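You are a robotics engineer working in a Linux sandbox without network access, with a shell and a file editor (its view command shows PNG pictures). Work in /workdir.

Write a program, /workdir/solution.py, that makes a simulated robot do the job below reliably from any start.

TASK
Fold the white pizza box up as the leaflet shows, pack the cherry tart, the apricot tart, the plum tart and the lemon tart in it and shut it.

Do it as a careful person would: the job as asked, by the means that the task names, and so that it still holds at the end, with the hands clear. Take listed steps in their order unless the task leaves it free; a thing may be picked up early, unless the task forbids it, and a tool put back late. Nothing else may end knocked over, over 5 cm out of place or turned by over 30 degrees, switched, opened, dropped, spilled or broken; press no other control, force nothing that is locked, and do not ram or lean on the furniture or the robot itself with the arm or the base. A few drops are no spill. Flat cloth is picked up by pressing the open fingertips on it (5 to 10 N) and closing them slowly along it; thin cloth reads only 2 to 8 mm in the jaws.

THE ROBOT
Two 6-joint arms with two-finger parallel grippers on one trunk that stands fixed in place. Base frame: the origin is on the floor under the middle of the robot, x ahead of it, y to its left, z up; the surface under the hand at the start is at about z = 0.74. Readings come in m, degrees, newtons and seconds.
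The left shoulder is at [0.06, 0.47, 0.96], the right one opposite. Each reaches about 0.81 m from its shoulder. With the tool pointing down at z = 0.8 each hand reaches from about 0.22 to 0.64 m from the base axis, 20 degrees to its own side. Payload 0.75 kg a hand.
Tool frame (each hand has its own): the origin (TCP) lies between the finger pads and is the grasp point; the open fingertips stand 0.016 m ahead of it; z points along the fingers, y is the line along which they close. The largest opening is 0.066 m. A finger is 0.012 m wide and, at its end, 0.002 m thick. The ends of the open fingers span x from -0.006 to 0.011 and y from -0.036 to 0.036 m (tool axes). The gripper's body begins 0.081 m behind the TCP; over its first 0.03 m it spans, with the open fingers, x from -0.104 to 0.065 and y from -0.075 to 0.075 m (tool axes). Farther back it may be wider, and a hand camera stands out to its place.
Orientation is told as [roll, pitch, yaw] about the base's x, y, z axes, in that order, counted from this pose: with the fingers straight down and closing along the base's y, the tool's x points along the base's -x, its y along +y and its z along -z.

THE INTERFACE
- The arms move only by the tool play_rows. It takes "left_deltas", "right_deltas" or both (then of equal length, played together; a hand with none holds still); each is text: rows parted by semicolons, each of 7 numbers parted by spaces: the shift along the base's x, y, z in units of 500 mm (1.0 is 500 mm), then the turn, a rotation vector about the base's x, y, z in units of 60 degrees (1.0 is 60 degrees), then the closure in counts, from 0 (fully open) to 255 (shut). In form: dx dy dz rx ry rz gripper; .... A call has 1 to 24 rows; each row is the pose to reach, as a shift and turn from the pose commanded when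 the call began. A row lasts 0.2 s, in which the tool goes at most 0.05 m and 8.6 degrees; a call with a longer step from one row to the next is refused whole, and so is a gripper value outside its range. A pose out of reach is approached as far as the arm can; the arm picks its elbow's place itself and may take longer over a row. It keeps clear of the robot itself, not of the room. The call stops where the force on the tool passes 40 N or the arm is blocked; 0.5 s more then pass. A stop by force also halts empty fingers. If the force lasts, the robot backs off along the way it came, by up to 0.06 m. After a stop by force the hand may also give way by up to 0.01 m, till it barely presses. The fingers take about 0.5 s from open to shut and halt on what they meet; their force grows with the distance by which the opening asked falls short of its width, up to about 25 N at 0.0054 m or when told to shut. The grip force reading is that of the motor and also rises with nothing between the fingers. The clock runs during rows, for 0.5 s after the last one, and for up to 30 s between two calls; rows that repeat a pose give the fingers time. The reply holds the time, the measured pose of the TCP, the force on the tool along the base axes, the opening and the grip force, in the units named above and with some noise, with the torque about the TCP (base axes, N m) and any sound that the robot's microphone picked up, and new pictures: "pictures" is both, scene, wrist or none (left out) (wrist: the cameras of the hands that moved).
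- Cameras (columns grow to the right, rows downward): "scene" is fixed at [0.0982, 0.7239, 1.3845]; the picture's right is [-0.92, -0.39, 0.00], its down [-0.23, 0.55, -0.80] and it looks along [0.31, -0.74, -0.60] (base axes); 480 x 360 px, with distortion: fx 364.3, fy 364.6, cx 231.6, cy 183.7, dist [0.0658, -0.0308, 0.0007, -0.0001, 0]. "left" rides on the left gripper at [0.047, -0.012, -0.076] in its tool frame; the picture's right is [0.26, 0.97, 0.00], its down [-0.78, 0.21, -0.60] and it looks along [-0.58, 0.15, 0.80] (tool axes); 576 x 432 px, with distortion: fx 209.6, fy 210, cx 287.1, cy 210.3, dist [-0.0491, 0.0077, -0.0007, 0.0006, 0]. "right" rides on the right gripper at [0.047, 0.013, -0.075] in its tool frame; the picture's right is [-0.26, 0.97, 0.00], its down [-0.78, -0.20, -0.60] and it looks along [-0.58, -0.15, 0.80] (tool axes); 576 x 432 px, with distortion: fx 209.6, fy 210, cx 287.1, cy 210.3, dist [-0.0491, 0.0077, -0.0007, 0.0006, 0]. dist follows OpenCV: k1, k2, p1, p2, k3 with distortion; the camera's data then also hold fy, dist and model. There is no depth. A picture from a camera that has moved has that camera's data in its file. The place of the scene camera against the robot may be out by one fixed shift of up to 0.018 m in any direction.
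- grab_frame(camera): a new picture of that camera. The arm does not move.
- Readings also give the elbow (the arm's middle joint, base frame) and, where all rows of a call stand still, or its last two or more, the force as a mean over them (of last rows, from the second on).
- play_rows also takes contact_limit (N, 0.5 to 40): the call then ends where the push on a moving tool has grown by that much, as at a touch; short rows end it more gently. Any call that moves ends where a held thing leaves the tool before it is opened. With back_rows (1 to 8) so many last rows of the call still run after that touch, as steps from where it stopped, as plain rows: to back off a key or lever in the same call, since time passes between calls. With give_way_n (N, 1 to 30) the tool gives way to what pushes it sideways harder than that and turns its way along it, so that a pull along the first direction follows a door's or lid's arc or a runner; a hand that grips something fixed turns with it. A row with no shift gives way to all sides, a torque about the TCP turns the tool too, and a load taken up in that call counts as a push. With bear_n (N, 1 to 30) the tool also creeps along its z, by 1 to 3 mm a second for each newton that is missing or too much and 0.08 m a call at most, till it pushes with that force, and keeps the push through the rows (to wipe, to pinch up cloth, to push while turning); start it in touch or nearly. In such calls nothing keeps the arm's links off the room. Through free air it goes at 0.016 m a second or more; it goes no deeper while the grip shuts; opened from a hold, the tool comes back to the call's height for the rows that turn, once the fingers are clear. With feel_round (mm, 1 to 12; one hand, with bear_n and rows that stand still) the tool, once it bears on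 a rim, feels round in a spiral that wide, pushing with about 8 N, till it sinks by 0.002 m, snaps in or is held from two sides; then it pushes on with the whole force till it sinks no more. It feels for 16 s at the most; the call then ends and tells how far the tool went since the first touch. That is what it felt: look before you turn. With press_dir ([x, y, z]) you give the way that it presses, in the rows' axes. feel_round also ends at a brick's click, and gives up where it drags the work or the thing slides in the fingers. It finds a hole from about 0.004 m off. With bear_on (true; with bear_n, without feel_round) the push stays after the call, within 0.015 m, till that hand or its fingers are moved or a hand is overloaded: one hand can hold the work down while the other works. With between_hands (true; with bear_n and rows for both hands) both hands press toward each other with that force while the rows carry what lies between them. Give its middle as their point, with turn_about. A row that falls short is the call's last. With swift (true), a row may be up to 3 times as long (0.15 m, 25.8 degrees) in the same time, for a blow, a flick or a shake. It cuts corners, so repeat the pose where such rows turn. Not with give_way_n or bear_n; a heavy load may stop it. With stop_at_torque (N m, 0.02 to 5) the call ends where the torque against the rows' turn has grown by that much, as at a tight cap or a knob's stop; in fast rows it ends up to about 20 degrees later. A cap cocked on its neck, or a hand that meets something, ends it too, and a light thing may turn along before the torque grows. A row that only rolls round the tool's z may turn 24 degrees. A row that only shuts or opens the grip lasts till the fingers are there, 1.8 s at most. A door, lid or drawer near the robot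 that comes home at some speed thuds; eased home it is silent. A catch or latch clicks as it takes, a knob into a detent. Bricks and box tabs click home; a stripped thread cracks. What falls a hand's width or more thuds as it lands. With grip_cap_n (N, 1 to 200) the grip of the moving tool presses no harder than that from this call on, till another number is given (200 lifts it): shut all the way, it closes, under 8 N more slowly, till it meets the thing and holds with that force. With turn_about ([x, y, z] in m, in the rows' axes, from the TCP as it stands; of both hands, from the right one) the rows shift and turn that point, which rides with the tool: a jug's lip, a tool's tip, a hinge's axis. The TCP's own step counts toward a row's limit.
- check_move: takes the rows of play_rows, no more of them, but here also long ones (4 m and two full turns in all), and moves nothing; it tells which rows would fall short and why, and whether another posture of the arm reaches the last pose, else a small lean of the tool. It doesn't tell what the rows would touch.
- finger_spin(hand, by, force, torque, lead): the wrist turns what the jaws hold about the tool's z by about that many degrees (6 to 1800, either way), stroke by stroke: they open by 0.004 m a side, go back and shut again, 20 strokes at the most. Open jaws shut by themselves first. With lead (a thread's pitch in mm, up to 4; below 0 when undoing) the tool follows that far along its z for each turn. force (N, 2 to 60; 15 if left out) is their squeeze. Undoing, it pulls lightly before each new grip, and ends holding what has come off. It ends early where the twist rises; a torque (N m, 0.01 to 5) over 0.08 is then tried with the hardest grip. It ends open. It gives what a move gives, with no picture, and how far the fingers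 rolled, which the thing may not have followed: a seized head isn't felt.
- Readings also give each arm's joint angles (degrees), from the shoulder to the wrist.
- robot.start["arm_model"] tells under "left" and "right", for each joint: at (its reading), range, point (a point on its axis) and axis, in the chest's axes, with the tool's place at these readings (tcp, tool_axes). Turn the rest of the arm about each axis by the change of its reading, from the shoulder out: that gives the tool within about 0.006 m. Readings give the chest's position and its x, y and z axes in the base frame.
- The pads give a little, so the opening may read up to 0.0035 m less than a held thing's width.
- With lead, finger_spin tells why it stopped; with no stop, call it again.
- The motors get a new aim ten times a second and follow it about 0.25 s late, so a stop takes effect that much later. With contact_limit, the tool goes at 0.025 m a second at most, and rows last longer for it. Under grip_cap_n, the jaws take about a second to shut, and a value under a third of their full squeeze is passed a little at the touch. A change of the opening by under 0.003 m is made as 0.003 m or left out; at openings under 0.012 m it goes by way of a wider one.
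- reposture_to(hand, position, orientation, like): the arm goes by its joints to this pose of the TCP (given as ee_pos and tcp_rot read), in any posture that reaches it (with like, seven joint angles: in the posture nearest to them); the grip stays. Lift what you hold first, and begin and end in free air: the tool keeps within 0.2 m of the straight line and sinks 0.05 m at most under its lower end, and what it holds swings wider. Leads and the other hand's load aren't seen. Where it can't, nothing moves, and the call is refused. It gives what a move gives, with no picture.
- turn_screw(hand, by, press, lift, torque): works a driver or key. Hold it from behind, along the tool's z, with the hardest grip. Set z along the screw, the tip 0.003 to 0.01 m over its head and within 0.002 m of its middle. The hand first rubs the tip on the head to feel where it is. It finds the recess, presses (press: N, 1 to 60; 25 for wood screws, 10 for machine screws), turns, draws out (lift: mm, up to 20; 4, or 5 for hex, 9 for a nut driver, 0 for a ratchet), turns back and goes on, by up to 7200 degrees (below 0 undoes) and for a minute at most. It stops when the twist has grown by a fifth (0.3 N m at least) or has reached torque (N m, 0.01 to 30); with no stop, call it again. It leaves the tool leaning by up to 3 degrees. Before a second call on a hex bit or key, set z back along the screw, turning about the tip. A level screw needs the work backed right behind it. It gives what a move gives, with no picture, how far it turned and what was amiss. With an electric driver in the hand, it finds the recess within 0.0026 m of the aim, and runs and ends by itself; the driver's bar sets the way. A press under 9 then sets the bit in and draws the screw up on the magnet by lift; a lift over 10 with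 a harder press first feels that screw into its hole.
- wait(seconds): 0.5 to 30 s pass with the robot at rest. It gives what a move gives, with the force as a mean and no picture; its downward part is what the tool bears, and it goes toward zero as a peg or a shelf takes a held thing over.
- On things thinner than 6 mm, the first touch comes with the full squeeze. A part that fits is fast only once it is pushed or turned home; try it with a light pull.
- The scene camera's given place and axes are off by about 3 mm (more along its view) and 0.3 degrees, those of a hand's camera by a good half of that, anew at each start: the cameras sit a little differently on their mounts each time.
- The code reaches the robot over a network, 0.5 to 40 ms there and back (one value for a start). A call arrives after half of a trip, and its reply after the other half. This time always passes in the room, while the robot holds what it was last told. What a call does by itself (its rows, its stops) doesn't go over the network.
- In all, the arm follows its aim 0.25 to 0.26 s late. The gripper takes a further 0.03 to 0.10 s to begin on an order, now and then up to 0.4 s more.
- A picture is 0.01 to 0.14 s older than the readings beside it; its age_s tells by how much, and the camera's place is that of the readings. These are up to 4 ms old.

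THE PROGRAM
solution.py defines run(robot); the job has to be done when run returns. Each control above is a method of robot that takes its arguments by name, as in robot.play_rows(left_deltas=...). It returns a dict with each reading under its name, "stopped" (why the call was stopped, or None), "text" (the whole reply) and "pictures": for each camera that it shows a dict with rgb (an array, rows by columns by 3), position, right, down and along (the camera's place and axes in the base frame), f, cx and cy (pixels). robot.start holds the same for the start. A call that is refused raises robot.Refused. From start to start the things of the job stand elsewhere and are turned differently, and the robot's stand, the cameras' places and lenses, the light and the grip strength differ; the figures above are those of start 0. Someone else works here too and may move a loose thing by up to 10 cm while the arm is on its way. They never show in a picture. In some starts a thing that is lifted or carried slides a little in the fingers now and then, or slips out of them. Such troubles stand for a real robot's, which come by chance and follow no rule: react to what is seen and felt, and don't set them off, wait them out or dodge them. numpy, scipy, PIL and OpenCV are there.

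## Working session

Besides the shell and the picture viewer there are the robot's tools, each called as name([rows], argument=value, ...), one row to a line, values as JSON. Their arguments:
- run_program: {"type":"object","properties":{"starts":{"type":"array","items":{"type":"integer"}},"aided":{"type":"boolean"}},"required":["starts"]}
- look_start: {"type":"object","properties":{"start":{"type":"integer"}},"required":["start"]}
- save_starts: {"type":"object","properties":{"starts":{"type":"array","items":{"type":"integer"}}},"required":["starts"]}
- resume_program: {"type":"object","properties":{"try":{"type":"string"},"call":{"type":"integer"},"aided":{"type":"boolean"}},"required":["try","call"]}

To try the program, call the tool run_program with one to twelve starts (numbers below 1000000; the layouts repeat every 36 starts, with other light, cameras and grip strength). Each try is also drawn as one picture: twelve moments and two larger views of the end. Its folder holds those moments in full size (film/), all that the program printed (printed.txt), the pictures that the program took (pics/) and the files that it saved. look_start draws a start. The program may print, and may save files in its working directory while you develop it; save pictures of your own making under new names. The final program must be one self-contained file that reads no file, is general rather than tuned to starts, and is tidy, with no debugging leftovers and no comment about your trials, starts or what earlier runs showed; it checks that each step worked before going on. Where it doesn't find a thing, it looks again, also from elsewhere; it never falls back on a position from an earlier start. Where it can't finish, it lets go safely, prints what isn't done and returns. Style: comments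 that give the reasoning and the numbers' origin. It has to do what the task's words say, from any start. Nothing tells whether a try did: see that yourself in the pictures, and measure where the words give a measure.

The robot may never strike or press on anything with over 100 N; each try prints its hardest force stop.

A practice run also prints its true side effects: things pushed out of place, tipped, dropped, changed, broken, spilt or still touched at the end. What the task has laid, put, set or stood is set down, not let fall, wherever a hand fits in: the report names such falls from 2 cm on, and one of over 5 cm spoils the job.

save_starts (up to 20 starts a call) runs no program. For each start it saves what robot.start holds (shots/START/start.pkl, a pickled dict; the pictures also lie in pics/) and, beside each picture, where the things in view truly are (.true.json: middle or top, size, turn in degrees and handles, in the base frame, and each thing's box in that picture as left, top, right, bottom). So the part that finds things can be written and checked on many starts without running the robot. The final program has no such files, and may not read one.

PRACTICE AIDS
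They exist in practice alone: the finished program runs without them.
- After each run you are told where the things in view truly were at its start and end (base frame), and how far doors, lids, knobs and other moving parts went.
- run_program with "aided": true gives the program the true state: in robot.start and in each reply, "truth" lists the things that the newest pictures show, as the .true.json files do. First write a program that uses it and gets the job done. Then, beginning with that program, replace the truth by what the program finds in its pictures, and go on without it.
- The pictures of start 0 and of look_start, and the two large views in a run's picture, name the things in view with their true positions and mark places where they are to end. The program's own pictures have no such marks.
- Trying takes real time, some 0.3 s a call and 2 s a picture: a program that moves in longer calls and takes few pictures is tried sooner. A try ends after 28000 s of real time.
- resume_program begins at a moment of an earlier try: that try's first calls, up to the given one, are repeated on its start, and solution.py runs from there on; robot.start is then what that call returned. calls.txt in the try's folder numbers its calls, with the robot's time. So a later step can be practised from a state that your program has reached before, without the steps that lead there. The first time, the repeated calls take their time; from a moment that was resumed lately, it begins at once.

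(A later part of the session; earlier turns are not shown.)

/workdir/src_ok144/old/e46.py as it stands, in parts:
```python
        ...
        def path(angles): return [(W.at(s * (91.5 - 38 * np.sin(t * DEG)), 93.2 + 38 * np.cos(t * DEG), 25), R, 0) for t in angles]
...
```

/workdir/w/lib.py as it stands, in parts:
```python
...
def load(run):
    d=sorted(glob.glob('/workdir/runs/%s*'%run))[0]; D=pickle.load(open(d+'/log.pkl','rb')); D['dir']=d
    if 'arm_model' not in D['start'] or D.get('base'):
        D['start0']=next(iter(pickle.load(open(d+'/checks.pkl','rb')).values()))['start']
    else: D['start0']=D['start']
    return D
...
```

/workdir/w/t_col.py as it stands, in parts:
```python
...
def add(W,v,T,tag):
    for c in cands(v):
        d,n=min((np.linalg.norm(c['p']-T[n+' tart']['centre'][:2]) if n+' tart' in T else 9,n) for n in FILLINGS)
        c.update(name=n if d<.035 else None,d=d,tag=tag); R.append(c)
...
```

```bash
cd /workdir; cat > w/h6.py <<'E'
import pickle,sys,glob,numpy as np,os
S={'l':np.array([.06,.47]),'r':np.array([.06,-.47])}
def dist(p): return min(np.linalg.norm(p-s) for s in S.values())
for d in sorted(sum((glob.glob('runs/%s_*'%r) for r in sys.argv[1:]),[])):
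    if not os.path.exists(d+'/log.pkl'): continue
    D=pickle.load(open(d+'/log.pkl','rb')); L=D['log']; pos={}; held=False; moves={}
    for i,e in enumerate(L):
        r=e['rep']
        if e['tag'].startswith('put/'): pos={k:v for k,v in pos.items() if k!=near}; 
        if e['tag'].startswith('pick/') and e['args'].get('grip_cap_n')==3:
            h='left' if 'left_deltas' in e['args'] else 'right'; p=np.array(r[h+'_ee_pos'][:2]); near=min(pos,key=lambda k:np.linalg.norm(pos[k]-p)); pos.pop(near); held=True
        if e['tag'].startswith('put/'): held=False
        if r.get('pictures') and not held:
            for t in r.get('truth') or []:
                if t['name'].endswith(' tart'):
                    p=np.array(t['centre'][:2]); k=t['name']
                    if k in pos and np.linalg.norm(p-pos[k])>0.003: moves.setdefault(k,[i,pos[k],p])[2]=p
                    pos[k]=p
    for k,(i,a,b) in moves.items(): print(d[5:],k[:5],i,a.round(3),b.round(3),'by %.0f'%(1000*np.linalg.norm(b-a)),'reach %.3f -> %.3f'%(dist(a),dist(b)),'r %.3f -> %.3f'%(np.linalg.norm(a),np.linalg.norm(b)))
E
python3 w/h6.py 117 129 132 133 136 137 140 144 145 2>&1 | cut -c1-150; python3 - <<'E'
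import glob,json,numpy as np
P=set()
for f in glob.glob('/workdir/shots/*/pics/*.true.json'):
    for t in json.load(open(f))['things']:
        if t['name'].endswith(' tart'): P.add(tuple(np.round(t['centre'][:2],3)))
P=np.array(sorted(P)); d=np.hypot(P[:,0]-.06,np.abs(P[:,1])-.47)
print(len(P)); 
for i in np.argsort(-d)[:14]: print(P[i],d[i].round(3))
print(P.min(0),P.max(0),np.abs(P[:,1]).min())
E
```

```text
117_start16 cherr 27 [0.284 0.434] [ 0.447 -0.017] by 480 reach 0.227 -> 0.596 r 0.519 -> 0.447
117_start16 apric 40 [ 0.412 -0.323] [ 0.44  -0.083] by 242 reach 0.381 -> 0.542 r 0.524 -> 0.448
117_start16 plum  53 [0.503 0.345] [ 0.381 -0.012] by 377 reach 0.460 -> 0.559 r 0.610 -> 0.381
117_start16 lemon 68 [ 0.311 -0.349] [ 0.375 -0.078] by 278 reach 0.279 -> 0.503 r 0.467 -> 0.383
117_start19 cherr 27 [0.334 0.377] [ 0.452 -0.015] by 409 reach 0.289 -> 0.601 r 0.504 -> 0.452
117_start19 apric 40 [ 0.408 -0.364] [ 0.446 -0.082] by 285 reach 0.364 -> 0.547 r 0.547 -> 0.453
117_start19 lemon 55 [ 0.49 -0.32] [ 0.377 -0.079] by 266 reach 0.455 -> 0.503 r 0.585 -> 0.385
117_start19 plum  674 [0.538 0.384] [ 0.383 -0.012] by 425 reach 0.486 -> 0.560 r 0.661 -> 0.383
117_start20 cherr 31 [0.385 0.393] [ 0.457 -0.002] by 402 reach 0.334 -> 0.614 r 0.550 -> 0.457
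117_start20 apric 44 [ 0.443 -0.255] [ 0.454 -0.071] by 184 reach 0.439 -> 0.561 r 0.511 -> 0.460
117_start20 plum  57 [0.433 0.31 ] [ 0.389 -0.002] by 315 reach 0.406 -> 0.572 r 0.533 -> 0.389
117_start20 lemon 72 [ 0.274 -0.356] [ 0.388 -0.072] by 306 reach 0.242 -> 0.516 r 0.449 -> 0.395
117_start21 plum  29 [0.326 0.291] [ 0.373 -0.005] by 300 reach 0.321 -> 0.561 r 0.437 -> 0.373
117_start21 cherr 565 [0.39  0.402] [ 0.441 -0.015] by 420 reach 0.337 -> 0.593 r 0.560 -> 0.441
117_start21 apric 581 [ 0.405 -0.471] [ 0.43  -0.085] by 387 reach 0.345 -> 0.534 r 0.621 -> 0.438
117_start21 lemon 610 [ 0.582 -0.445] [ 0.364 -0.074] by 430 reach 0.523 -> 0.499 r 0.733 -> 0.371
117_start24 cherr 31 [0.398 0.374] [ 0.45 -0.01] by 388 reach 0.351 -> 0.603 r 0.546 -> 0.450
117_start24 apric 44 [ 0.41  -0.424] [ 0.442 -0.073] by 352 reach 0.353 -> 0.551 r 0.590 -> 0.448
117_start24 plum  59 [0.551 0.295] [ 0.382 -0.003] by 343 reach 0.521 -> 0.567 r 0.625 -> 0.382
117_start24 lemon 759 [ 0.609 -0.405] [ 0.377 -0.07 ] by 407 reach 0.553 -> 0.510 r 0.731 -> 0.383
117_start28 apric 41 [ 0.376 -0.367] [ 0.433 -0.073] by 299 reach 0.332 -> 0.545 r 0.525 -> 0.439
117_start28 cherr 635 [0.495 0.477] [ 0.443 -0.007] by 487 reach 0.435 -> 0.601 r 0.687 -> 0.443
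117_start28 plum  668 [0.335 0.419] [ 0.376 -0.003] by 424 reach 0.280 -> 0.564 r 0.536 -> 0.376
117_start28 lemon 685 [ 0.631 -0.32 ] [ 0.367 -0.067] by 366 reach 0.590 -> 0.507 r 0.708 -> 0.373
117_start30 cherr 27 [0.336 0.513] [ 0.461 -0.008] by 536 reach 0.279 -> 0.612 r 0.613 -> 0.461
117_start30 apric 29 [ 0.286 -0.371] [ 0.459 -0.079] by 339 reach 0.247 -> 0.559 r 0.468 -> 0.466
117_start30 lemon 71 [ 0.355 -0.232] [ 0.394 -0.076] by 161 reach 0.379 -> 0.517 r 0.424 -> 0.401
117_start30 plum  669 [0.502 0.521] [ 0.394 -0.004] by 536 reach 0.445 -> 0.573 r 0.723 -> 0.394
117_start31 cherr 27 [0.532 0.363] [ 0.448 -0.01 ] by 382 reach 0.484 -> 0.602 r 0.644 -> 0.448
117_start31 apric 40 [ 0.287 -0.313] [ 0.445 -0.081] by 281 reach 0.276 -> 0.547 r 0.425 -> 0.452
117_start31 plum  55 [0.314 0.398] [ 0.382 -0.007] by 411 reach 0.264 -> 0.564 r 0.507 -> 0.382
117_start31 lemon 625 [ 0.531 -0.364] [ 0.375 -0.076] by 328 reach 0.483 -> 0.504 r 0.644 -> 0.383
117_start32 apric 35 [ 0.264 -0.334] [ 0.445 -0.073] by 318 reach 0.245 -> 0.553 r 0.426 -> 0.451
117_start32 plum  48 [0.363 0.357] [ 0.381 -0.003] by 360 reach 0.323 -> 0.567 r 0.509 -> 0.381
117_start32 lemon 63 [ 0.376 -0.42 ] [ 0.378 -0.072] by 348 reach 0.320 -> 0.509 r 0.564 -> 0.385
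117_start32 cherr 781 [0.568 0.392] [ 0.45  -0.006] by 415 reach 0.514 -> 0.606 r 0.690 -> 0.450
117_start33 apric 33 [ 0.458 -0.259] [ 0.446 -0.08 ] by 179 reach 0.450 -> 0.549 r 0.526 -> 0.453
117_start33 lemon 178 [ 0.596 -0.236] [ 0.382 -0.071] by 270 reach 0.585 -> 0.513 r 0.641 -> 0.389
117_start33 cherr 622 [0.388 0.512] [ 0.456 -0.016] by 532 reach 0.331 -> 0.602 r 0.642 -> 0.456
117_start33 plum  655 [0.555 0.505] [0.387 0.   ] by 532 reach 0.496 -> 0.573 r 0.750 -> 0.387
117_start34 apric 31 [ 0.326 -0.285] [ 0.449 -0.073] by 245 reach 0.324 -> 0.556 r 0.433 -> 0.455
117_start34 plum  44 [0.508 0.316] [ 0.392 -0.002] by 338 reach 0.474 -> 0.574 r 0.598 -> 0.392
117_start34 lemon 59 [ 0.471 -0.334] [ 0.384 -0.069] by 279 reach 0.433 -> 0.516 r 0.577 -> 0.390
117_start34 cherr 660 [0.436 0.47 ] [ 0.458 -0.005] by 476 reach 0.376 -> 0.612 r 0.641 -> 0.458
129_start1024 cherr 31 [0.284 0.434] [ 0.45  -0.011] by 475 reach 0.227 -> 0.602 r 0.519 -> 0.450
129_start1024 apric 46 [ 0.412 -0.323] [ 0.441 -0.075] by 250 reach 0.381 -> 0.549 r 0.524 -> 0.447
129_start1024 plum  61 [0.503 0.345] [ 0.381 -0.003] by 369 reach 0.460 -> 0.567 r 0.610 -> 0.381
129_start1024 lemon 78 [ 0.311 -0.349] [ 0.373 -0.07 ] by 286 reach 0.279 -> 0.508 r 0.467 -> 0.380
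129_start49 apric 31 [ 0.343 -0.406] [ 0.374 -0.467] by 68 reach 0.290 -> 0.314 r 0.531 -> 0.598
129_start49 plum  46 [0.517 0.395] [0.529 0.426] by 33 reach 0.463 -> 0.471 r 0.651 -> 0.679
129_start49 lemon 63 [ 0.419 -0.315] [ 0.513 -0.376] by 112 reach 0.391 -> 0.463 r 0.524 -> 0.636
129_start51 apric 41 [ 0.498 -0.236] [ 0.44  -0.072] by 174 reach 0.497 -> 0.550 r 0.551 -> 0.446
129_start51 cherr 667 [0.431 0.541] [ 0.445 -0.001] by 542 reach 0.378 -> 0.607 r 0.692 -> 0.445
129_start51 plum  704 [0.614 0.501] [0.377 0.005] by 550 reach 0.555 -> 0.563 r 0.792 -> 0.377
129_start51 lemon 724 [ 0.607 -0.351] [ 0.372 -0.073] by 364 reach 0.560 -> 0.505 r 0.701 -> 0.379
129_start52 cherr 31 [0.284 0.434] [0.443 0.001] by 461 reach 0.227 -> 0.606 r 0.519 -> 0.443
129_start52 apric 46 [ 0.412 -0.323] [ 0.439 -0.067] by 257 reach 0.381 -> 0.553 r 0.524 -> 0.444
129_start52 plum  61 [0.503 0.345] [0.376 0.007] by 361 reach 0.460 -> 0.561 r 0.610 -> 0.376
129_start52 lemon 78 [ 0.311 -0.349] [ 0.374 -0.062] by 294 reach 0.279 -> 0.515 r 0.467 -> 0.379
129_start57 plum  33 [0.326 0.291] [0.378 0.   ] by 296 reach 0.321 -> 0.567 r 0.437 -> 0.378
129_start57 cherr 717 [0.39  0.402] [ 0.446 -0.003] by 409 reach 0.337 -> 0.606 r 0.560 -> 0.446
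129_start57 apric 735 [ 0.405 -0.471] [ 0.441 -0.072] by 401 reach 0.345 -> 0.551 r 0.621 -> 0.447
129_start57 lemon 766 [ 0.582 -0.445] [ 0.376 -0.073] by 425 reach 0.523 -> 0.507 r 0.733 -> 0.383
129_start59 cherr 36 [0.233 0.311] [ 0.448 -0.006] by 383 reach 0.235 -> 0.605 r 0.389 -> 0.448
129_start59 plum  94 [0.34  0.315] [0.379 0.002] by 315 reach 0.320 -> 0.566 r 0.463 -> 0.379
129_start59 apric 968 [ 0.341 -0.454] [ 0.442 -0.072] by 395 reach 0.281 -> 0.552 r 0.568 -> 0.448
129_start59 lemon 1006 [ 0.573 -0.438] [ 0.375 -0.066] by 421 reach 0.514 -> 0.512 r 0.721 -> 0.381
129_start60 cherr 35 [0.398 0.374] [ 0.448 -0.001] by 378 reach 0.351 -> 0.609 r 0.546 -> 0.448
129_start60 apric 50 [ 0.41  -0.424] [ 0.442 -0.07 ] by 355 reach 0.353 -> 0.553 r 0.590 -> 0.448
129_start60 plum  67 [0.551 0.295] [0.377 0.003] by 340 reach 0.521 -> 0.564 r 0.625 -> 0.377
129_start60 lemon 697 [ 0.609 -0.405] [ 0.377 -0.066] by 411 reach 0.553 -> 0.514 r 0.731 -> 0.383
129_start61 cherr 35 [0.429 0.393] [ 0.458 -0.003] by 397 reach 0.377 -> 0.614 r 0.582 -> 0.458
129_start61 apric 50 [ 0.333 -0.448] [ 0.453 -0.07 ] by 397 reach 0.274 -> 0.561 r 0.558 -> 0.458
129_start61 plum  65 [0.543 0.35 ] [0.389 0.002] by 381 reach 0.498 -> 0.572 r 0.646 -> 0.389
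129_start61 lemon 82 [ 0.652 -0.234] [ 0.385 -0.069] by 314 reach 0.637 -> 0.516 r 0.693 -> 0.391
129_start62 cherr 39 [0.263 0.307] [ 0.45  -0.004] by 363 reach 0.260 -> 0.608 r 0.404 -> 0.450
129_start62 apric 54 [ 0.31  -0.305] [ 0.443 -0.069] by 271 reach 0.300 -> 0.555 r 0.435 -> 0.448
129_start62 plum  69 [0.285 0.431] [0.381 0.004] by 438 reach 0.228 -> 0.566 r 0.517 -> 0.381
129_start62 lemon 86 [ 0.446 -0.408] [ 0.374 -0.063] by 352 reach 0.391 -> 0.514 r 0.604 -> 0.379
129_start63 plum  31 [0.37  0.331] [ 0.383 -0.003] by 334 reach 0.340 -> 0.568 r 0.496 -> 0.383
129_start63 lemon 48 [ 0.396 -0.383] [ 0.377 -0.07 ] by 314 reach 0.347 -> 0.510 r 0.551 -> 0.383
129_start63 cherr 663 [0.437 0.486] [ 0.448 -0.003] by 489 reach 0.377 -> 0.607 r 0.654 -> 0.448
129_start63 apric 681 [ 0.559 -0.45 ] [ 0.444 -0.07 ] by 397 reach 0.499 -> 0.554 r 0.718 -> 0.449
129_start64 apric 37 [ 0.376 -0.367] [ 0.446 -0.082] by 293 reach 0.332 -> 0.547 r 0.525 -> 0.453
129_start64 cherr 556 [0.495 0.477] [ 0.454 -0.018] by 497 reach 0.435 -> 0.600 r 0.687 -> 0.454
129_start64 plum  593 [0.335 0.419] [ 0.386 -0.01 ] by 432 reach 0.280 -> 0.564 r 0.536 -> 0.386
129_start64 lemon 612 [ 0.631 -0.32 ] [ 0.383 -0.077] by 347 reach 0.590 -> 0.509 r 0.708 -> 0.391
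129_start65 cherr 31 [0.357 0.329] [0.449 0.002] by 340 reach 0.329 -> 0.609 r 0.485 -> 0.449
129_start65 apric 33 [ 0.341 -0.56 ] [ 0.445 -0.068] by 503 reach 0.295 -> 0.557 r 0.656 -> 0.450
129_start65 plum  94 [0.545 0.288] [0.383 0.005] by 326 reach 0.518 -> 0.566 r 0.616 -> 0.383
129_start65 lemon 686 [ 0.484 -0.46 ] [ 0.379 -0.065] by 409 reach 0.424 -> 0.516 r 0.668 -> 0.385
132_start66 cherr 43 [0.336 0.513] [ 0.454 -0.013] by 539 reach 0.279 -> 0.603 r 0.613 -> 0.454
132_start66 apric 58 [ 0.286 -0.371] [ 0.445 -0.079] by 332 reach 0.247 -> 0.549 r 0.468 -> 0.452
132_start66 lemon 75 [ 0.355 -0.232] [ 0.383 -0.073] by 161 reach 0.379 -> 0.512 r 0.424 -> 0.390
132_start66 plum  673 [0.502 0.521] [ 0.388 -0.008] by 541 reach 0.445 -> 0.567 r 0.723 -> 0.388
132_start67 cherr 31 [0.532 0.363] [0.454 0.003] by 368 reach 0.484 -> 0.611 r 0.644 -> 0.454
132_start67 apric 46 [ 0.287 -0.313] [ 0.446 -0.065] by 295 reach 0.276 -> 0.559 r 0.425 -> 0.451
132_start67 plum  63 [0.314 0.398] [0.386 0.009] by 396 reach 0.264 -> 0.565 r 0.507 -> 0.386
132_start67 lemon 654 [ 0.531 -0.364] [ 0.381 -0.061] by 338 reach 0.483 -> 0.520 r 0.644 -> 0.386
132_start68 apric 31 [ 0.264 -0.334] [ 0.45  -0.068] by 325 reach 0.245 -> 0.560 r 0.426 -> 0.455
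132_start68 plum  46 [0.363 0.356] [ 0.386 -0.001] by 358 reach 0.324 -> 0.571 r 0.508 -> 0.386
132_start68 lemon 63 [ 0.376 -0.42 ] [ 0.385 -0.067] by 353 reach 0.320 -> 0.518 r 0.564 -> 0.391
132_start68 cherr 626 [0.568 0.392] [0.451 0.002] by 407 reach 0.514 -> 0.610 r 0.690 -> 0.451
132_start69 apric 41 [ 0.458 -0.259] [ 0.449 -0.074] by 185 reach 0.450 -> 0.555 r 0.526 -> 0.455
132_start69 lemon 220 [ 0.596 -0.236] [ 0.382 -0.072] by 270 reach 0.585 -> 0.512 r 0.641 -> 0.389
132_start69 cherr 668 [0.387 0.512] [ 0.454 -0.005] by 521 reach 0.330 -> 0.609 r 0.642 -> 0.454
132_start69 plum  705 [0.555 0.505] [ 0.385 -0.001] by 534 reach 0.496 -> 0.571 r 0.750 -> 0.385
132_start70 apric 35 [ 0.326 -0.285] [ 0.434 -0.078] by 233 reach 0.324 -> 0.542 r 0.433 -> 0.441
132_start70 plum  50 [0.508 0.316] [ 0.375 -0.002] by 345 reach 0.474 -> 0.564 r 0.598 -> 0.375
132_start70 lemon 67 [ 0.471 -0.334] [ 0.369 -0.074] by 279 reach 0.433 -> 0.502 r 0.577 -> 0.376
132_start70 cherr 662 [0.436 0.47 ] [ 0.442 -0.01 ] by 480 reach 0.376 -> 0.598 r 0.641 -> 0.442
132_start71 apric 31 [ 0.417 -0.323] [ 0.444 -0.07 ] by 254 reach 0.386 -> 0.554 r 0.527 -> 0.449
132_start71 lemon 48 [ 0.547 -0.35 ] [ 0.377 -0.068] by 329 reach 0.502 -> 0.512 r 0.649 -> 0.383
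132_start71 cherr 613 [0.325 0.421] [ 0.45  -0.002] by 441 reach 0.269 -> 0.609 r 0.532 -> 0.450
132_start71 plum  650 [0.648 0.419] [ 0.383 -0.001] by 497 reach 0.590 -> 0.569 r 0.772 -> 0.383
132_start72 cherr 31 [0.42  0.368] [ 0.443 -0.011] by 380 reach 0.374 -> 0.598 r 0.558 -> 0.443
132_start72 plum  46 [0.512 0.344] [ 0.373 -0.008] by 378 reach 0.469 -> 0.558 r 0.617 -> 0.373
132_start72 lemon 48 [ 0.501 -0.327] [ 0.368 -0.072] by 288 reach 0.464 -> 0.503 r 0.598 -> 0.375
132_start72 apric 638 [ 0.357 -0.462] [ 0.435 -0.081] by 389 reach 0.297 -> 0.540 r 0.584 -> 0.442
132_start73 apric 31 [ 0.426 -0.368] [ 0.437 -0.078] by 290 reach 0.380 -> 0.544 r 0.563 -> 0.444
132_start73 lemon 48 [ 0.674 -0.166] [ 0.371 -0.076] by 316 reach 0.685 -> 0.502 r 0.694 -> 0.379
132_start73 cherr 585 [0.525 0.468] [ 0.444 -0.011] by 486 reach 0.465 -> 0.598 r 0.703 -> 0.444
132_start73 plum  622 [0.664 0.479] [ 0.377 -0.009] by 566 reach 0.604 -> 0.559 r 0.819 -> 0.377
132_start74 cherr 35 [0.381 0.299] [ 0.448 -0.008] by 314 reach 0.364 -> 0.603 r 0.484 -> 0.448
132_start74 apric 52 [ 0.424 -0.364] [ 0.444 -0.074] by 291 reach 0.379 -> 0.552 r 0.559 -> 0.450
132_start74 plum  639 [0.563 0.414] [ 0.381 -0.003] by 455 reach 0.506 -> 0.567 r 0.699 -> 0.381
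132_start74 lemon 658 [ 0.577 -0.314] [ 0.377 -0.074] by 312 reach 0.540 -> 0.507 r 0.657 -> 0.384
132_start75 cherr 39 [0.581 0.374] [0.451 0.001] by 395 reach 0.530 -> 0.611 r 0.691 -> 0.451
132_start75 apric 56 [ 0.477 -0.272] [ 0.446 -0.071] by 203 reach 0.462 -> 0.555 r 0.549 -> 0.452
132_start75 plum  612 [0.632 0.461] [0.382 0.002] by 523 reach 0.572 -> 0.568 r 0.782 -> 0.382
132_start75 lemon 631 [ 0.484 -0.391] [ 0.379 -0.068] by 340 reach 0.431 -> 0.513 r 0.622 -> 0.385
132_start76 apric 39 [ 0.556 -0.356] [ 0.451 -0.06 ] by 314 reach 0.509 -> 0.567 r 0.660 -> 0.455
132_start76 plum  56 [0.663 0.294] [0.387 0.012] by 395 reach 0.628 -> 0.563 r 0.725 -> 0.387
132_start76 cherr 633 [0.523 0.461] [0.455 0.009] by 457 reach 0.463 -> 0.607 r 0.697 -> 0.455
132_start76 lemon 707 [ 0.61  -0.462] [ 0.383 -0.062] by 460 reach 0.550 -> 0.520 r 0.765 -> 0.388
132_start77 cherr 35 [0.242 0.395] [ 0.447 -0.009] by 453 reach 0.197 -> 0.602 r 0.463 -> 0.447
132_start77 apric 50 [ 0.34  -0.297] [ 0.445 -0.077] by 244 reach 0.329 -> 0.550 r 0.451 -> 0.452
132_start77 lemon 67 [ 0.545 -0.215] [ 0.376 -0.073] by 221 reach 0.548 -> 0.507 r 0.586 -> 0.383
132_start77 plum  637 [0.381 0.446] [ 0.379 -0.001] by 447 reach 0.322 -> 0.567 r 0.587 -> 0.379
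133_start78 cherr 37 [0.297 0.38 ] [ 0.452 -0.007] by 417 reach 0.254 -> 0.607 r 0.482 -> 0.452
133_start78 lemon 220 [ 0.584 -0.266] [ 0.382 -0.072] by 280 reach 0.562 -> 0.512 r 0.642 -> 0.389
133_start78 apric 652 [ 0.497 -0.394] [ 0.447 -0.077] by 321 reach 0.444 -> 0.552 r 0.634 -> 0.454
133_start78 plum  671 [0.618 0.338] [ 0.385 -0.004] by 414 reach 0.573 -> 0.568 r 0.704 -> 0.385
133_start79 cherr 31 [0.402 0.375] [0.452 0.066] by 313 reach 0.355 -> 0.563 r 0.550 -> 0.457
133_start79 apric 46 [ 0.303 -0.55 ] [0.458 0.001] by 572 reach 0.256 -> 0.615 r 0.628 -> 0.458
133_start79 plum  61 [0.541 0.276] [0.389 0.061] by 263 reach 0.519 -> 0.525 r 0.607 -> 0.394
133_start79 lemon 78 [ 0.259 -0.217] [0.392 0.   ] by 255 reach 0.322 -> 0.575 r 0.338 -> 0.392
133_start80 apric 33 [ 0.45  -0.415] [ 0.444 -0.074] by 341 reach 0.394 -> 0.552 r 0.612 -> 0.450
133_start80 cherr 578 [0.361 0.388] [ 0.45 -0.01] by 408 reach 0.312 -> 0.603 r 0.530 -> 0.450
133_start80 plum  615 [0.538 0.393] [ 0.385 -0.008] by 429 reach 0.484 -> 0.565 r 0.666 -> 0.385
133_start80 lemon 634 [ 0.56  -0.455] [ 0.379 -0.071] by 425 reach 0.500 -> 0.511 r 0.722 -> 0.386
133_start81 cherr 31 [0.284 0.322] [ 0.456 -0.011] by 375 reach 0.268 -> 0.606 r 0.429 -> 0.456
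133_start81 apric 46 [ 0.272 -0.454] [ 0.447 -0.078] by 415 reach 0.213 -> 0.551 r 0.529 -> 0.454
133_start81 plum  63 [0.498 0.282] [ 0.389 -0.004] by 306 reach 0.477 -> 0.570 r 0.572 -> 0.389
133_start81 lemon 793 [ 0.567 -0.411] [ 0.381 -0.074] by 385 reach 0.510 -> 0.510 r 0.700 -> 0.388
< truncated lines 156-221 >
... -0.447] [ 0.45  -0.074] by 391 reach 0.274 -> 0.556 r 0.557 -> 0.456
136_start97 plum  50 [0.543 0.351] [ 0.387 -0.004] by 388 reach 0.497 -> 0.569 r 0.647 -> 0.387
136_start97 lemon 67 [ 0.652 -0.234] [ 0.387 -0.07 ] by 312 reach 0.637 -> 0.517 r 0.693 -> 0.393
136_start97 cherr 589 [0.429 0.393] [ 0.454 -0.006] by 400 reach 0.377 -> 0.609 r 0.582 -> 0.454
136_start98 cherr 39 [0.263 0.307] [0.453 0.003] by 358 reach 0.260 -> 0.610 r 0.404 -> 0.453
136_start98 apric 54 [ 0.31  -0.305] [ 0.449 -0.067] by 276 reach 0.300 -> 0.560 r 0.435 -> 0.454
136_start98 plum  69 [0.285 0.43 ] [0.386 0.005] by 437 reach 0.229 -> 0.568 r 0.516 -> 0.386
136_start98 lemon 86 [ 0.446 -0.408] [ 0.383 -0.063] by 351 reach 0.391 -> 0.520 r 0.604 -> 0.388
136_start99 plum  22 [0.37  0.331] [0.388 0.002] by 329 reach 0.340 -> 0.571 r 0.496 -> 0.388
136_start99 lemon 68 [ 0.396 -0.383] [ 0.376 -0.068] by 316 reach 0.347 -> 0.511 r 0.551 -> 0.382
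136_start99 cherr 644 [0.437 0.486] [ 0.455 -0.01 ] by 496 reach 0.377 -> 0.606 r 0.654 -> 0.455
136_start99 apric 662 [ 0.559 -0.45 ] [ 0.444 -0.078] by 389 reach 0.499 -> 0.549 r 0.718 -> 0.451
137_start102 cherr 31 [0.336 0.513] [ 0.458 -0.011] by 538 reach 0.279 -> 0.608 r 0.613 -> 0.458
137_start102 apric 46 [ 0.286 -0.371] [ 0.45  -0.079] by 335 reach 0.247 -> 0.552 r 0.468 -> 0.457
137_start102 lemon 63 [ 0.355 -0.232] [ 0.385 -0.074] by 161 reach 0.379 -> 0.512 r 0.424 -> 0.392
137_start102 plum  701 [0.502 0.521] [ 0.394 -0.004] by 536 reach 0.445 -> 0.573 r 0.723 -> 0.394
137_start103 cherr 31 [0.532 0.363] [ 0.45  -0.013] by 385 reach 0.484 -> 0.601 r 0.644 -> 0.450
137_start103 apric 46 [ 0.287 -0.313] [ 0.447 -0.081] by 282 reach 0.276 -> 0.549 r 0.425 -> 0.454
137_start103 plum  63 [0.314 0.398] [ 0.383 -0.01 ] by 414 reach 0.264 -> 0.562 r 0.507 -> 0.383
137_start103 lemon 681 [ 0.531 -0.364] [ 0.381 -0.079] by 322 reach 0.483 -> 0.506 r 0.644 -> 0.389
137_start104 apric 35 [ 0.264 -0.334] [ 0.452 -0.073] by 322 reach 0.245 -> 0.558 r 0.426 -> 0.458
137_start104 plum  50 [0.363 0.357] [ 0.392 -0.006] by 364 reach 0.323 -> 0.571 r 0.509 -> 0.392
137_start104 lemon 67 [ 0.376 -0.42 ] [ 0.387 -0.071] by 349 reach 0.320 -> 0.516 r 0.564 -> 0.393
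137_start104 cherr 574 [0.568 0.392] [ 0.456 -0.005] by 412 reach 0.514 -> 0.611 r 0.690 -> 0.456
137_start105 apric 41 [ 0.458 -0.259] [ 0.443 -0.063] by 197 reach 0.450 -> 0.559 r 0.526 -> 0.447
137_start105 cherr 594 [0.388 0.512] [0.446 0.004] by 511 reach 0.331 -> 0.605 r 0.642 -> 0.446
137_start105 plum  631 [0.555 0.505] [0.376 0.008] by 528 reach 0.496 -> 0.560 r 0.750 -> 0.376
137_start105 lemon 650 [ 0.596 -0.236] [ 0.376 -0.061] by 281 reach 0.585 -> 0.517 r 0.641 -> 0.381
137_start106 apric 31 [ 0.326 -0.285] [ 0.459 -0.073] by 250 reach 0.324 -> 0.563 r 0.433 -> 0.465
137_start106 plum  46 [0.508 0.316] [ 0.393 -0.004] by 340 reach 0.474 -> 0.573 r 0.598 -> 0.393
137_start106 lemon 63 [ 0.471 -0.334] [ 0.392 -0.072] by 274 reach 0.433 -> 0.518 r 0.577 -> 0.399
137_start106 cherr 658 [0.436 0.47 ] [ 0.46  -0.001] by 472 reach 0.376 -> 0.616 r 0.641 -> 0.460
137_start107 apric 40 [ 0.417 -0.323] [ 0.438 -0.075] by 249 reach 0.386 -> 0.547 r 0.527 -> 0.444
137_start107 lemon 56 [ 0.547 -0.35 ] [ 0.374 -0.067] by 332 reach 0.502 -> 0.511 r 0.649 -> 0.380
137_start107 cherr 576 [0.325 0.421] [ 0.448 -0.005] by 443 reach 0.269 -> 0.606 r 0.532 -> 0.448
137_start107 plum  613 [0.648 0.419] [0.38  0.003] by 495 reach 0.590 -> 0.566 r 0.772 -> 0.380
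137_start108 cherr 31 [0.42  0.368] [ 0.449 -0.002] by 371 reach 0.374 -> 0.609 r 0.558 -> 0.449
137_start108 plum  46 [0.512 0.344] [ 0.379 -0.001] by 370 reach 0.469 -> 0.567 r 0.617 -> 0.379
137_start108 lemon 63 [ 0.501 -0.327] [ 0.377 -0.071] by 284 reach 0.464 -> 0.510 r 0.598 -> 0.384
137_start108 apric 671 [ 0.357 -0.462] [ 0.442 -0.075] by 396 reach 0.297 -> 0.549 r 0.584 -> 0.448
137_start109 apric 64 [ 0.427 -0.367] [ 0.44  -0.067] by 300 reach 0.381 -> 0.554 r 0.563 -> 0.445
137_start109 lemon 80 [ 0.674 -0.166] [ 0.373 -0.065] by 317 reach 0.685 -> 0.512 r 0.694 -> 0.379
137_start109 cherr 671 [0.525 0.469] [ 0.449 -0.003] by 478 reach 0.465 -> 0.608 r 0.704 -> 0.449
137_start109 plum  708 [0.663 0.479] [0.379 0.004] by 553 reach 0.603 -> 0.565 r 0.818 -> 0.379
137_start110 cherr 31 [0.381 0.299] [0.438 0.003] by 301 reach 0.364 -> 0.601 r 0.484 -> 0.438
137_start110 apric 48 [ 0.424 -0.364] [ 0.433 -0.067] by 297 reach 0.379 -> 0.549 r 0.559 -> 0.438
137_start110 lemon 255 [ 0.577 -0.314] [ 0.369 -0.063] by 326 reach 0.540 -> 0.511 r 0.657 -> 0.374
137_start110 plum  782 [0.563 0.414] [0.371 0.005] by 452 reach 0.506 -> 0.559 r 0.699 -> 0.371
137_start111 cherr 31 [0.581 0.374] [ 0.452 -0.008] by 403 reach 0.530 -> 0.606 r 0.691 -> 0.452
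137_start111 apric 46 [ 0.477 -0.272] [ 0.446 -0.074] by 200 reach 0.462 -> 0.553 r 0.549 -> 0.452
137_start111 lemon 63 [ 0.484 -0.391] [ 0.38  -0.071] by 336 reach 0.431 -> 0.511 r 0.622 -> 0.387
137_start111 plum  663 [0.632 0.461] [ 0.386 -0.006] by 528 reach 0.572 -> 0.567 r 0.782 -> 0.386
137_start112 apric 39 [ 0.556 -0.356] [ 0.456 -0.071] by 302 reach 0.509 -> 0.562 r 0.660 -> 0.461
137_start112 plum  56 [0.663 0.294] [ 0.394 -0.001] by 399 reach 0.628 -> 0.576 r 0.725 -> 0.394
137_start112 cherr 896 [0.523 0.461] [ 0.46  -0.005] by 470 reach 0.463 -> 0.613 r 0.697 -> 0.460
137_start112 lemon 952 [ 0.61  -0.462] [ 0.39  -0.066] by 453 reach 0.550 -> 0.522 r 0.765 -> 0.396
137_start113 cherr 35 [0.242 0.395] [ 0.497 -0.144] by 596 reach 0.197 -> 0.545 r 0.463 -> 0.517
137_start113 apric 50 [ 0.34  -0.297] [ 0.476 -0.216] by 158 reach 0.329 -> 0.487 r 0.451 -> 0.523
137_start113 lemon 67 [ 0.544 -0.215] [ 0.411 -0.201] by 134 reach 0.547 -> 0.442 r 0.585 -> 0.458
137_start113 plum  668 [0.381 0.446] [ 0.432 -0.129] by 577 reach 0.322 -> 0.505 r 0.587 -> 0.451
140_start114 cherr 31 [0.297 0.38 ] [ 0.455 -0.001] by 412 reach 0.254 -> 0.613 r 0.482 -> 0.455
140_start114 plum  48 [0.618 0.338] [ 0.386 -0.002] by 412 reach 0.573 -> 0.570 r 0.704 -> 0.386
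140_start114 lemon 214 [ 0.584 -0.266] [ 0.384 -0.067] by 282 reach 0.562 -> 0.517 r 0.642 -> 0.390
140_start114 apric 635 [ 0.497 -0.394] [ 0.448 -0.072] by 326 reach 0.444 -> 0.556 r 0.634 -> 0.454
140_start115 cherr 31 [0.402 0.375] [0.451 0.072] by 307 reach 0.355 -> 0.558 r 0.550 -> 0.457
140_start115 apric 46 [ 0.303 -0.55 ] [0.454 0.002] by 572 reach 0.256 -> 0.612 r 0.628 -> 0.454
140_start115 plum  61 [0.541 0.276] [0.385 0.068] by 260 reach 0.519 -> 0.517 r 0.607 -> 0.391
140_start115 lemon 78 [ 0.259 -0.217] [ 0.387 -0.001] by 251 reach 0.322 -> 0.572 r 0.338 -> 0.387
140_start116 apric 33 [ 0.45  -0.415] [ 0.449 -0.08 ] by 335 reach 0.394 -> 0.551 r 0.612 -> 0.456
140_start116 cherr 699 [0.361 0.388] [ 0.451 -0.012] by 410 reach 0.312 -> 0.602 r 0.530 -> 0.451
140_start116 plum  736 [0.538 0.393] [ 0.383 -0.011] by 433 reach 0.484 -> 0.561 r 0.666 -> 0.383
140_start116 lemon 755 [ 0.56  -0.455] [ 0.383 -0.076] by 418 reach 0.500 -> 0.509 r 0.722 -> 0.390
140_start117 cherr 39 [0.284 0.322] [ 0.457 -0.002] by 367 reach 0.268 -> 0.614 r 0.429 -> 0.457
140_start117 apric 54 [ 0.272 -0.454] [ 0.451 -0.07 ] by 424 reach 0.213 -> 0.559 r 0.529 -> 0.456
140_start117 plum  80 [0.498 0.282] [0.389 0.001] by 301 reach 0.477 -> 0.573 r 0.572 -> 0.389
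140_start117 lemon 725 [ 0.567 -0.411] [ 0.385 -0.067] by 389 reach 0.510 -> 0.518 r 0.700 -> 0.391
140_start118 plum  37 [0.68  0.244] [ 0.385 -0.003] by 385 reach 0.660 -> 0.569 r 0.722 -> 0.385
140_start118 cherr 589 [0.443 0.393] [ 0.452 -0.009] by 402 reach 0.391 -> 0.605 r 0.592 -> 0.452
140_start118 apric 607 [ 0.433 -0.47 ] [ 0.443 -0.075] by 395 reach 0.373 -> 0.550 r 0.639 -> 0.449
140_start118 lemon 645 [ 0.567 -0.39 ] [ 0.379 -0.07 ] by 371 reach 0.513 -> 0.512 r 0.688 -> 0.385
140_start119 cherr 35 [0.229 0.396] [ 0.443 -0.01 ] by 459 reach 0.184 -> 0.599 r 0.457 -> 0.443
140_start119 apric 50 [ 0.435 -0.352] [ 0.435 -0.078] by 274 reach 0.393 -> 0.542 r 0.560 -> 0.442
140_start119 plum  65 [0.385 0.301] [ 0.375 -0.004] by 305 reach 0.366 -> 0.562 r 0.489 -> 0.375
140_start119 lemon 82 [ 0.341 -0.356] [ 0.366 -0.071] by 286 reach 0.303 -> 0.503 r 0.493 -> 0.373
140_start120 cherr 31 [0.405 0.335] [ 0.454 -0.003] by 342 reach 0.370 -> 0.611 r 0.526 -> 0.454
140_start120 apric 46 [ 0.291 -0.424] [ 0.446 -0.073] by 384 reach 0.236 -> 0.554 r 0.514 -> 0.452
140_start120 plum  61 [0.596 0.324] [0.388 0.   ] by 385 reach 0.556 -> 0.573 r 0.678 -> 0.388
140_start120 lemon 78 [ 0.373 -0.407] [ 0.381 -0.069] by 338 reach 0.319 -> 0.514 r 0.552 -> 0.387
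140_start121 apric 31 [ 0.343 -0.406] [ 0.439 -0.081] by 339 reach 0.290 -> 0.543 r 0.531 -> 0.446
140_start121 plum  46 [0.517 0.395] [ 0.38  -0.012] by 429 reach 0.463 -> 0.559 r 0.651 -> 0.380
140_start121 lemon 63 [ 0.419 -0.315] [ 0.374 -0.078] by 241 reach 0.391 -> 0.502 r 0.524 -> 0.382
140_start121 cherr 612 [0.337 0.39 ] [ 0.445 -0.014] by 418 reach 0.288 -> 0.597 r 0.515 -> 0.445
140_start122 cherr 43 [0.34  0.334] [0.447 0.005] by 346 reach 0.311 -> 0.605 r 0.477 -> 0.447
140_start122 apric 58 [ 0.334 -0.409] [ 0.442 -0.068] by 358 reach 0.281 -> 0.555 r 0.528 -> 0.447
140_start122 plum  73 [0.495 0.304] [ 0.381 -0.003] by 327 reach 0.466 -> 0.567 r 0.581 -> 0.381
140_start122 lemon 90 [ 0.455 -0.398] [ 0.377 -0.069] by 338 reach 0.402 -> 0.511 r 0.605 -> 0.383
140_start123 apric 57 [ 0.498 -0.236] [ 0.449 -0.07 ] by 173 reach 0.497 -> 0.558 r 0.551 -> 0.454
140_start123 cherr 637 [0.431 0.541] [ 0.452 -0.004] by 545 reach 0.378 -> 0.609 r 0.692 -> 0.452
140_start123 plum  674 [0.614 0.501] [ 0.384 -0.002] by 553 reach 0.555 -> 0.569 r 0.792 -> 0.384
140_start123 lemon 693 [ 0.607 -0.351] [ 0.383 -0.07 ] by 359 reach 0.560 -> 0.514 r 0.701 -> 0.389
140_start124 cherr 31 [0.284 0.434] [ 0.447 -0.007] by 470 reach 0.227 -> 0.603 r 0.519 -> 0.447
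140_start124 apric 46 [ 0.412 -0.323] [ 0.442 -0.074] by 251 reach 0.381 -> 0.550 r 0.524 -> 0.448
140_start124 plum  61 [0.503 0.345] [ 0.38  -0.005] by 371 reach 0.460 -> 0.564 r 0.610 -> 0.380
140_start124 lemon 78 [ 0.311 -0.349] [ 0.375 -0.074] by 282 reach 0.279 -> 0.506 r 0.467 -> 0.382
140_start125 cherr 31 [0.541 0.301] [0.541 0.396] by 95 reach 0.510 -> 0.487 r 0.619 -> 0.670
140_start125 apric 46 [ 0.298 -0.385] [ 0.374 -0.469] by 113 reach 0.253 -> 0.314 r 0.487 -> 0.600
140_start125 plum  61 [0.218 0.31 ] [0.351 0.414] by 169 reach 0.225 -> 0.296 r 0.379 -> 0.543
140_start125 lemon 78 [ 0.55  -0.266] [ 0.593 -0.318] by 67 reach 0.531 -> 0.554 r 0.611 -> 0.673
144_start126 cherr 740 [ 0.451 -0.005] [ 0.451 -0.001] by 4 reach 0.608 -> 0.611 r 0.451 -> 0.451
144_start126 apric 740 [ 0.445 -0.074] [ 0.445 -0.071] by 3 reach 0.552 -> 0.554 r 0.451 -> 0.451
144_start126 plum  740 [0.386 0.001] [0.386 0.005] by 4 reach 0.571 -> 0.568 r 0.386 -> 0.386
144_start126 lemon 740 [ 0.382 -0.067] [ 0.382 -0.064] by 3 reach 0.516 -> 0.518 r 0.388 -> 0.387
144_start127 cherr 943 [ 0.45  -0.011] [ 0.451 -0.008] by 3 reach 0.602 -> 0.605 r 0.450 -> 0.451
144_start127 lemon 943 [ 0.382 -0.08 ] [ 0.383 -0.077] by 3 reach 0.506 -> 0.509 r 0.390 -> 0.391
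144_start128 cherr 794 [ 0.457 -0.014] [ 0.457 -0.009] by 5 reach 0.605 -> 0.608 r 0.457 -> 0.457
144_start128 apric 794 [ 0.448 -0.083] [ 0.448 -0.08 ] by 3 reach 0.548 -> 0.550 r 0.456 -> 0.455
144_start128 plum  794 [ 0.392 -0.005] [ 0.392 -0.001] by 4 reach 0.571 -> 0.575 r 0.392 -> 0.392
144_start128 lemon 794 [ 0.385 -0.073] [ 0.385 -0.069] by 4 reach 0.513 -> 0.516 r 0.392 -> 0.391
144_start129 cherr 688 [ 0.445 -0.007] [ 0.445 -0.001] by 6 reach 0.602 -> 0.607 r 0.445 -> 0.445
144_start129 apric 688 [ 0.44  -0.077] [ 0.44  -0.072] by 5 reach 0.547 -> 0.550 r 0.447 -> 0.446
144_start129 plum  688 [ 0.378 -0.003] [0.378 0.003] by 6 reach 0.565 -> 0.565 r 0.378 -> 0.378
144_start129 lemon 688 [ 0.374 -0.072] [ 0.374 -0.066] by 6 reach 0.507 -> 0.512 r 0.381 -> 0.380
144_start131 plum  628 [0.438 0.409] [0.506 0.422] by 69 reach 0.383 -> 0.449 r 0.599 -> 0.659
144_start132 cherr 746 [ 0.432 -0.013] [ 0.432 -0.009] by 4 reach 0.589 -> 0.592 r 0.432 -> 0.432
144_start132 apric 746 [ 0.426 -0.081] [ 0.427 -0.078] by 3 reach 0.534 -> 0.537 r 0.434 -> 0.434
144_start134 plum  850 [ 0.38  -0.004] [ 0.381 -0.001] by 3 reach 0.565 -> 0.568 r 0.380 -> 0.381
144_start135 cherr 683 [ 0.445 -0.01 ] [ 0.445 -0.006] by 4 reach 0.600 -> 0.603 r 0.445 -> 0.445
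144_start135 apric 683 [ 0.445 -0.08 ] [ 0.445 -0.077] by 3 reach 0.548 -> 0.550 r 0.452 -> 0.452
144_start135 plum  683 [ 0.378 -0.009] [ 0.378 -0.004] by 5 reach 0.560 -> 0.564 r 0.378 -> 0.378
144_start135 lemon 683 [ 0.374 -0.08 ] [ 0.374 -0.077] by 3 reach 0.501 -> 0.503 r 0.382 -> 0.382
144_start137 plum  674 [0.585 0.377] [0.536 0.39 ] by 51 reach 0.533 -> 0.483 r 0.696 -> 0.663
145_start138 cherr 18 [0.336 0.513] [0.406 0.52 ] by 70 reach 0.279 -> 0.350 r 0.613 -> 0.660
145_start140 lemon 680 [ 0.383 -0.072] [ 0.382 -0.069] by 3 reach 0.513 -> 0.514 r 0.390 -> 0.388
145_start141 lemon 712 [ 0.379 -0.062] [ 0.379 -0.059] by 3 reach 0.518 -> 0.520 r 0.384 -> 0.384
145_start143 cherr 750 [ 0.453 -0.003] [0.452 0.001] by 4 reach 0.610 -> 0.611 r 0.453 -> 0.452
145_start143 apric 750 [ 0.446 -0.073] [ 0.445 -0.07 ] by 3 reach 0.554 -> 0.555 r 0.452 -> 0.450
145_start143 plum  750 [ 0.383 -0.001] [0.382 0.003] by 4 reach 0.569 -> 0.567 r 0.383 -> 0.382
145_start143 lemon 750 [ 0.381 -0.071] [ 0.38  -0.067] by 4 reach 0.512 -> 0.515 r 0.388 -> 0.386
145_start145 lemon 66 [ 0.674 -0.166] [ 0.661 -0.077] by 90 reach 0.685 -> 0.718 r 0.694 -> 0.665
145_start146 cherr 684 [ 0.454 -0.013] [ 0.454 -0.008] by 5 reach 0.603 -> 0.607 r 0.454 -> 0.454
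145_start146 apric 684 [ 0.446 -0.079] [ 0.444 -0.076] by 4 reach 0.549 -> 0.550 r 0.453 -> 0.450
145_start146 plum  684 [ 0.384 -0.004] [0.384 0.001] by 5 reach 0.568 -> 0.570 r 0.384 -> 0.384
145_start146 lemon 684 [ 0.38  -0.074] [ 0.379 -0.07 ] by 4 reach 0.509 -> 0.512 r 0.387 -> 0.385
145_start147 cherr 732 [ 0.448 -0.002] [0.448 0.002] by 4 reach 0.608 -> 0.608 r 0.448 -> 0.448
145_start147 plum  732 [ 0.382 -0.002] [0.382 0.002] by 4 reach 0.568 -> 0.568 r 0.382 -> 0.382
145_start147 lemon 732 [ 0.379 -0.069] [ 0.378 -0.066] by 3 reach 0.512 -> 0.514 r 0.385 -> 0.384
145_start148 plum  41 [0.663 0.294] [0.668 0.206] by 88 reach 0.628 -> 0.663 r 0.725 -> 0.699
145_start149 cherr 682 [ 0.452 -0.004] [0.451 0.   ] by 4 reach 0.609 -> 0.611 r 0.452 -> 0.451
145_start149 apric 682 [ 0.443 -0.071] [ 0.442 -0.068] by 3 reach 0.553 -> 0.555 r 0.449 -> 0.447
145_start149 lemon 682 [ 0.379 -0.067] [ 0.378 -0.064] by 3 reach 0.514 -> 0.516 r 0.385 -> 0.383
161
[ 0.674 -0.166] 0.685
[0.68  0.244] 0.66
[0.68  0.245] 0.66
[ 0.652 -0.234] 0.637
[0.663 0.294] 0.628
[0.664 0.479] 0.604
[ 0.631 -0.32 ] 0.59
[0.648 0.419] 0.59
[ 0.596 -0.236] 0.585
[0.618 0.338] 0.573
[0.632 0.461] 0.572
[ 0.584 -0.266] 0.562
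[ 0.607 -0.351] 0.56
[0.613 0.407] 0.557
[ 0.218 -0.56 ] [0.68  0.541] 0.166
```

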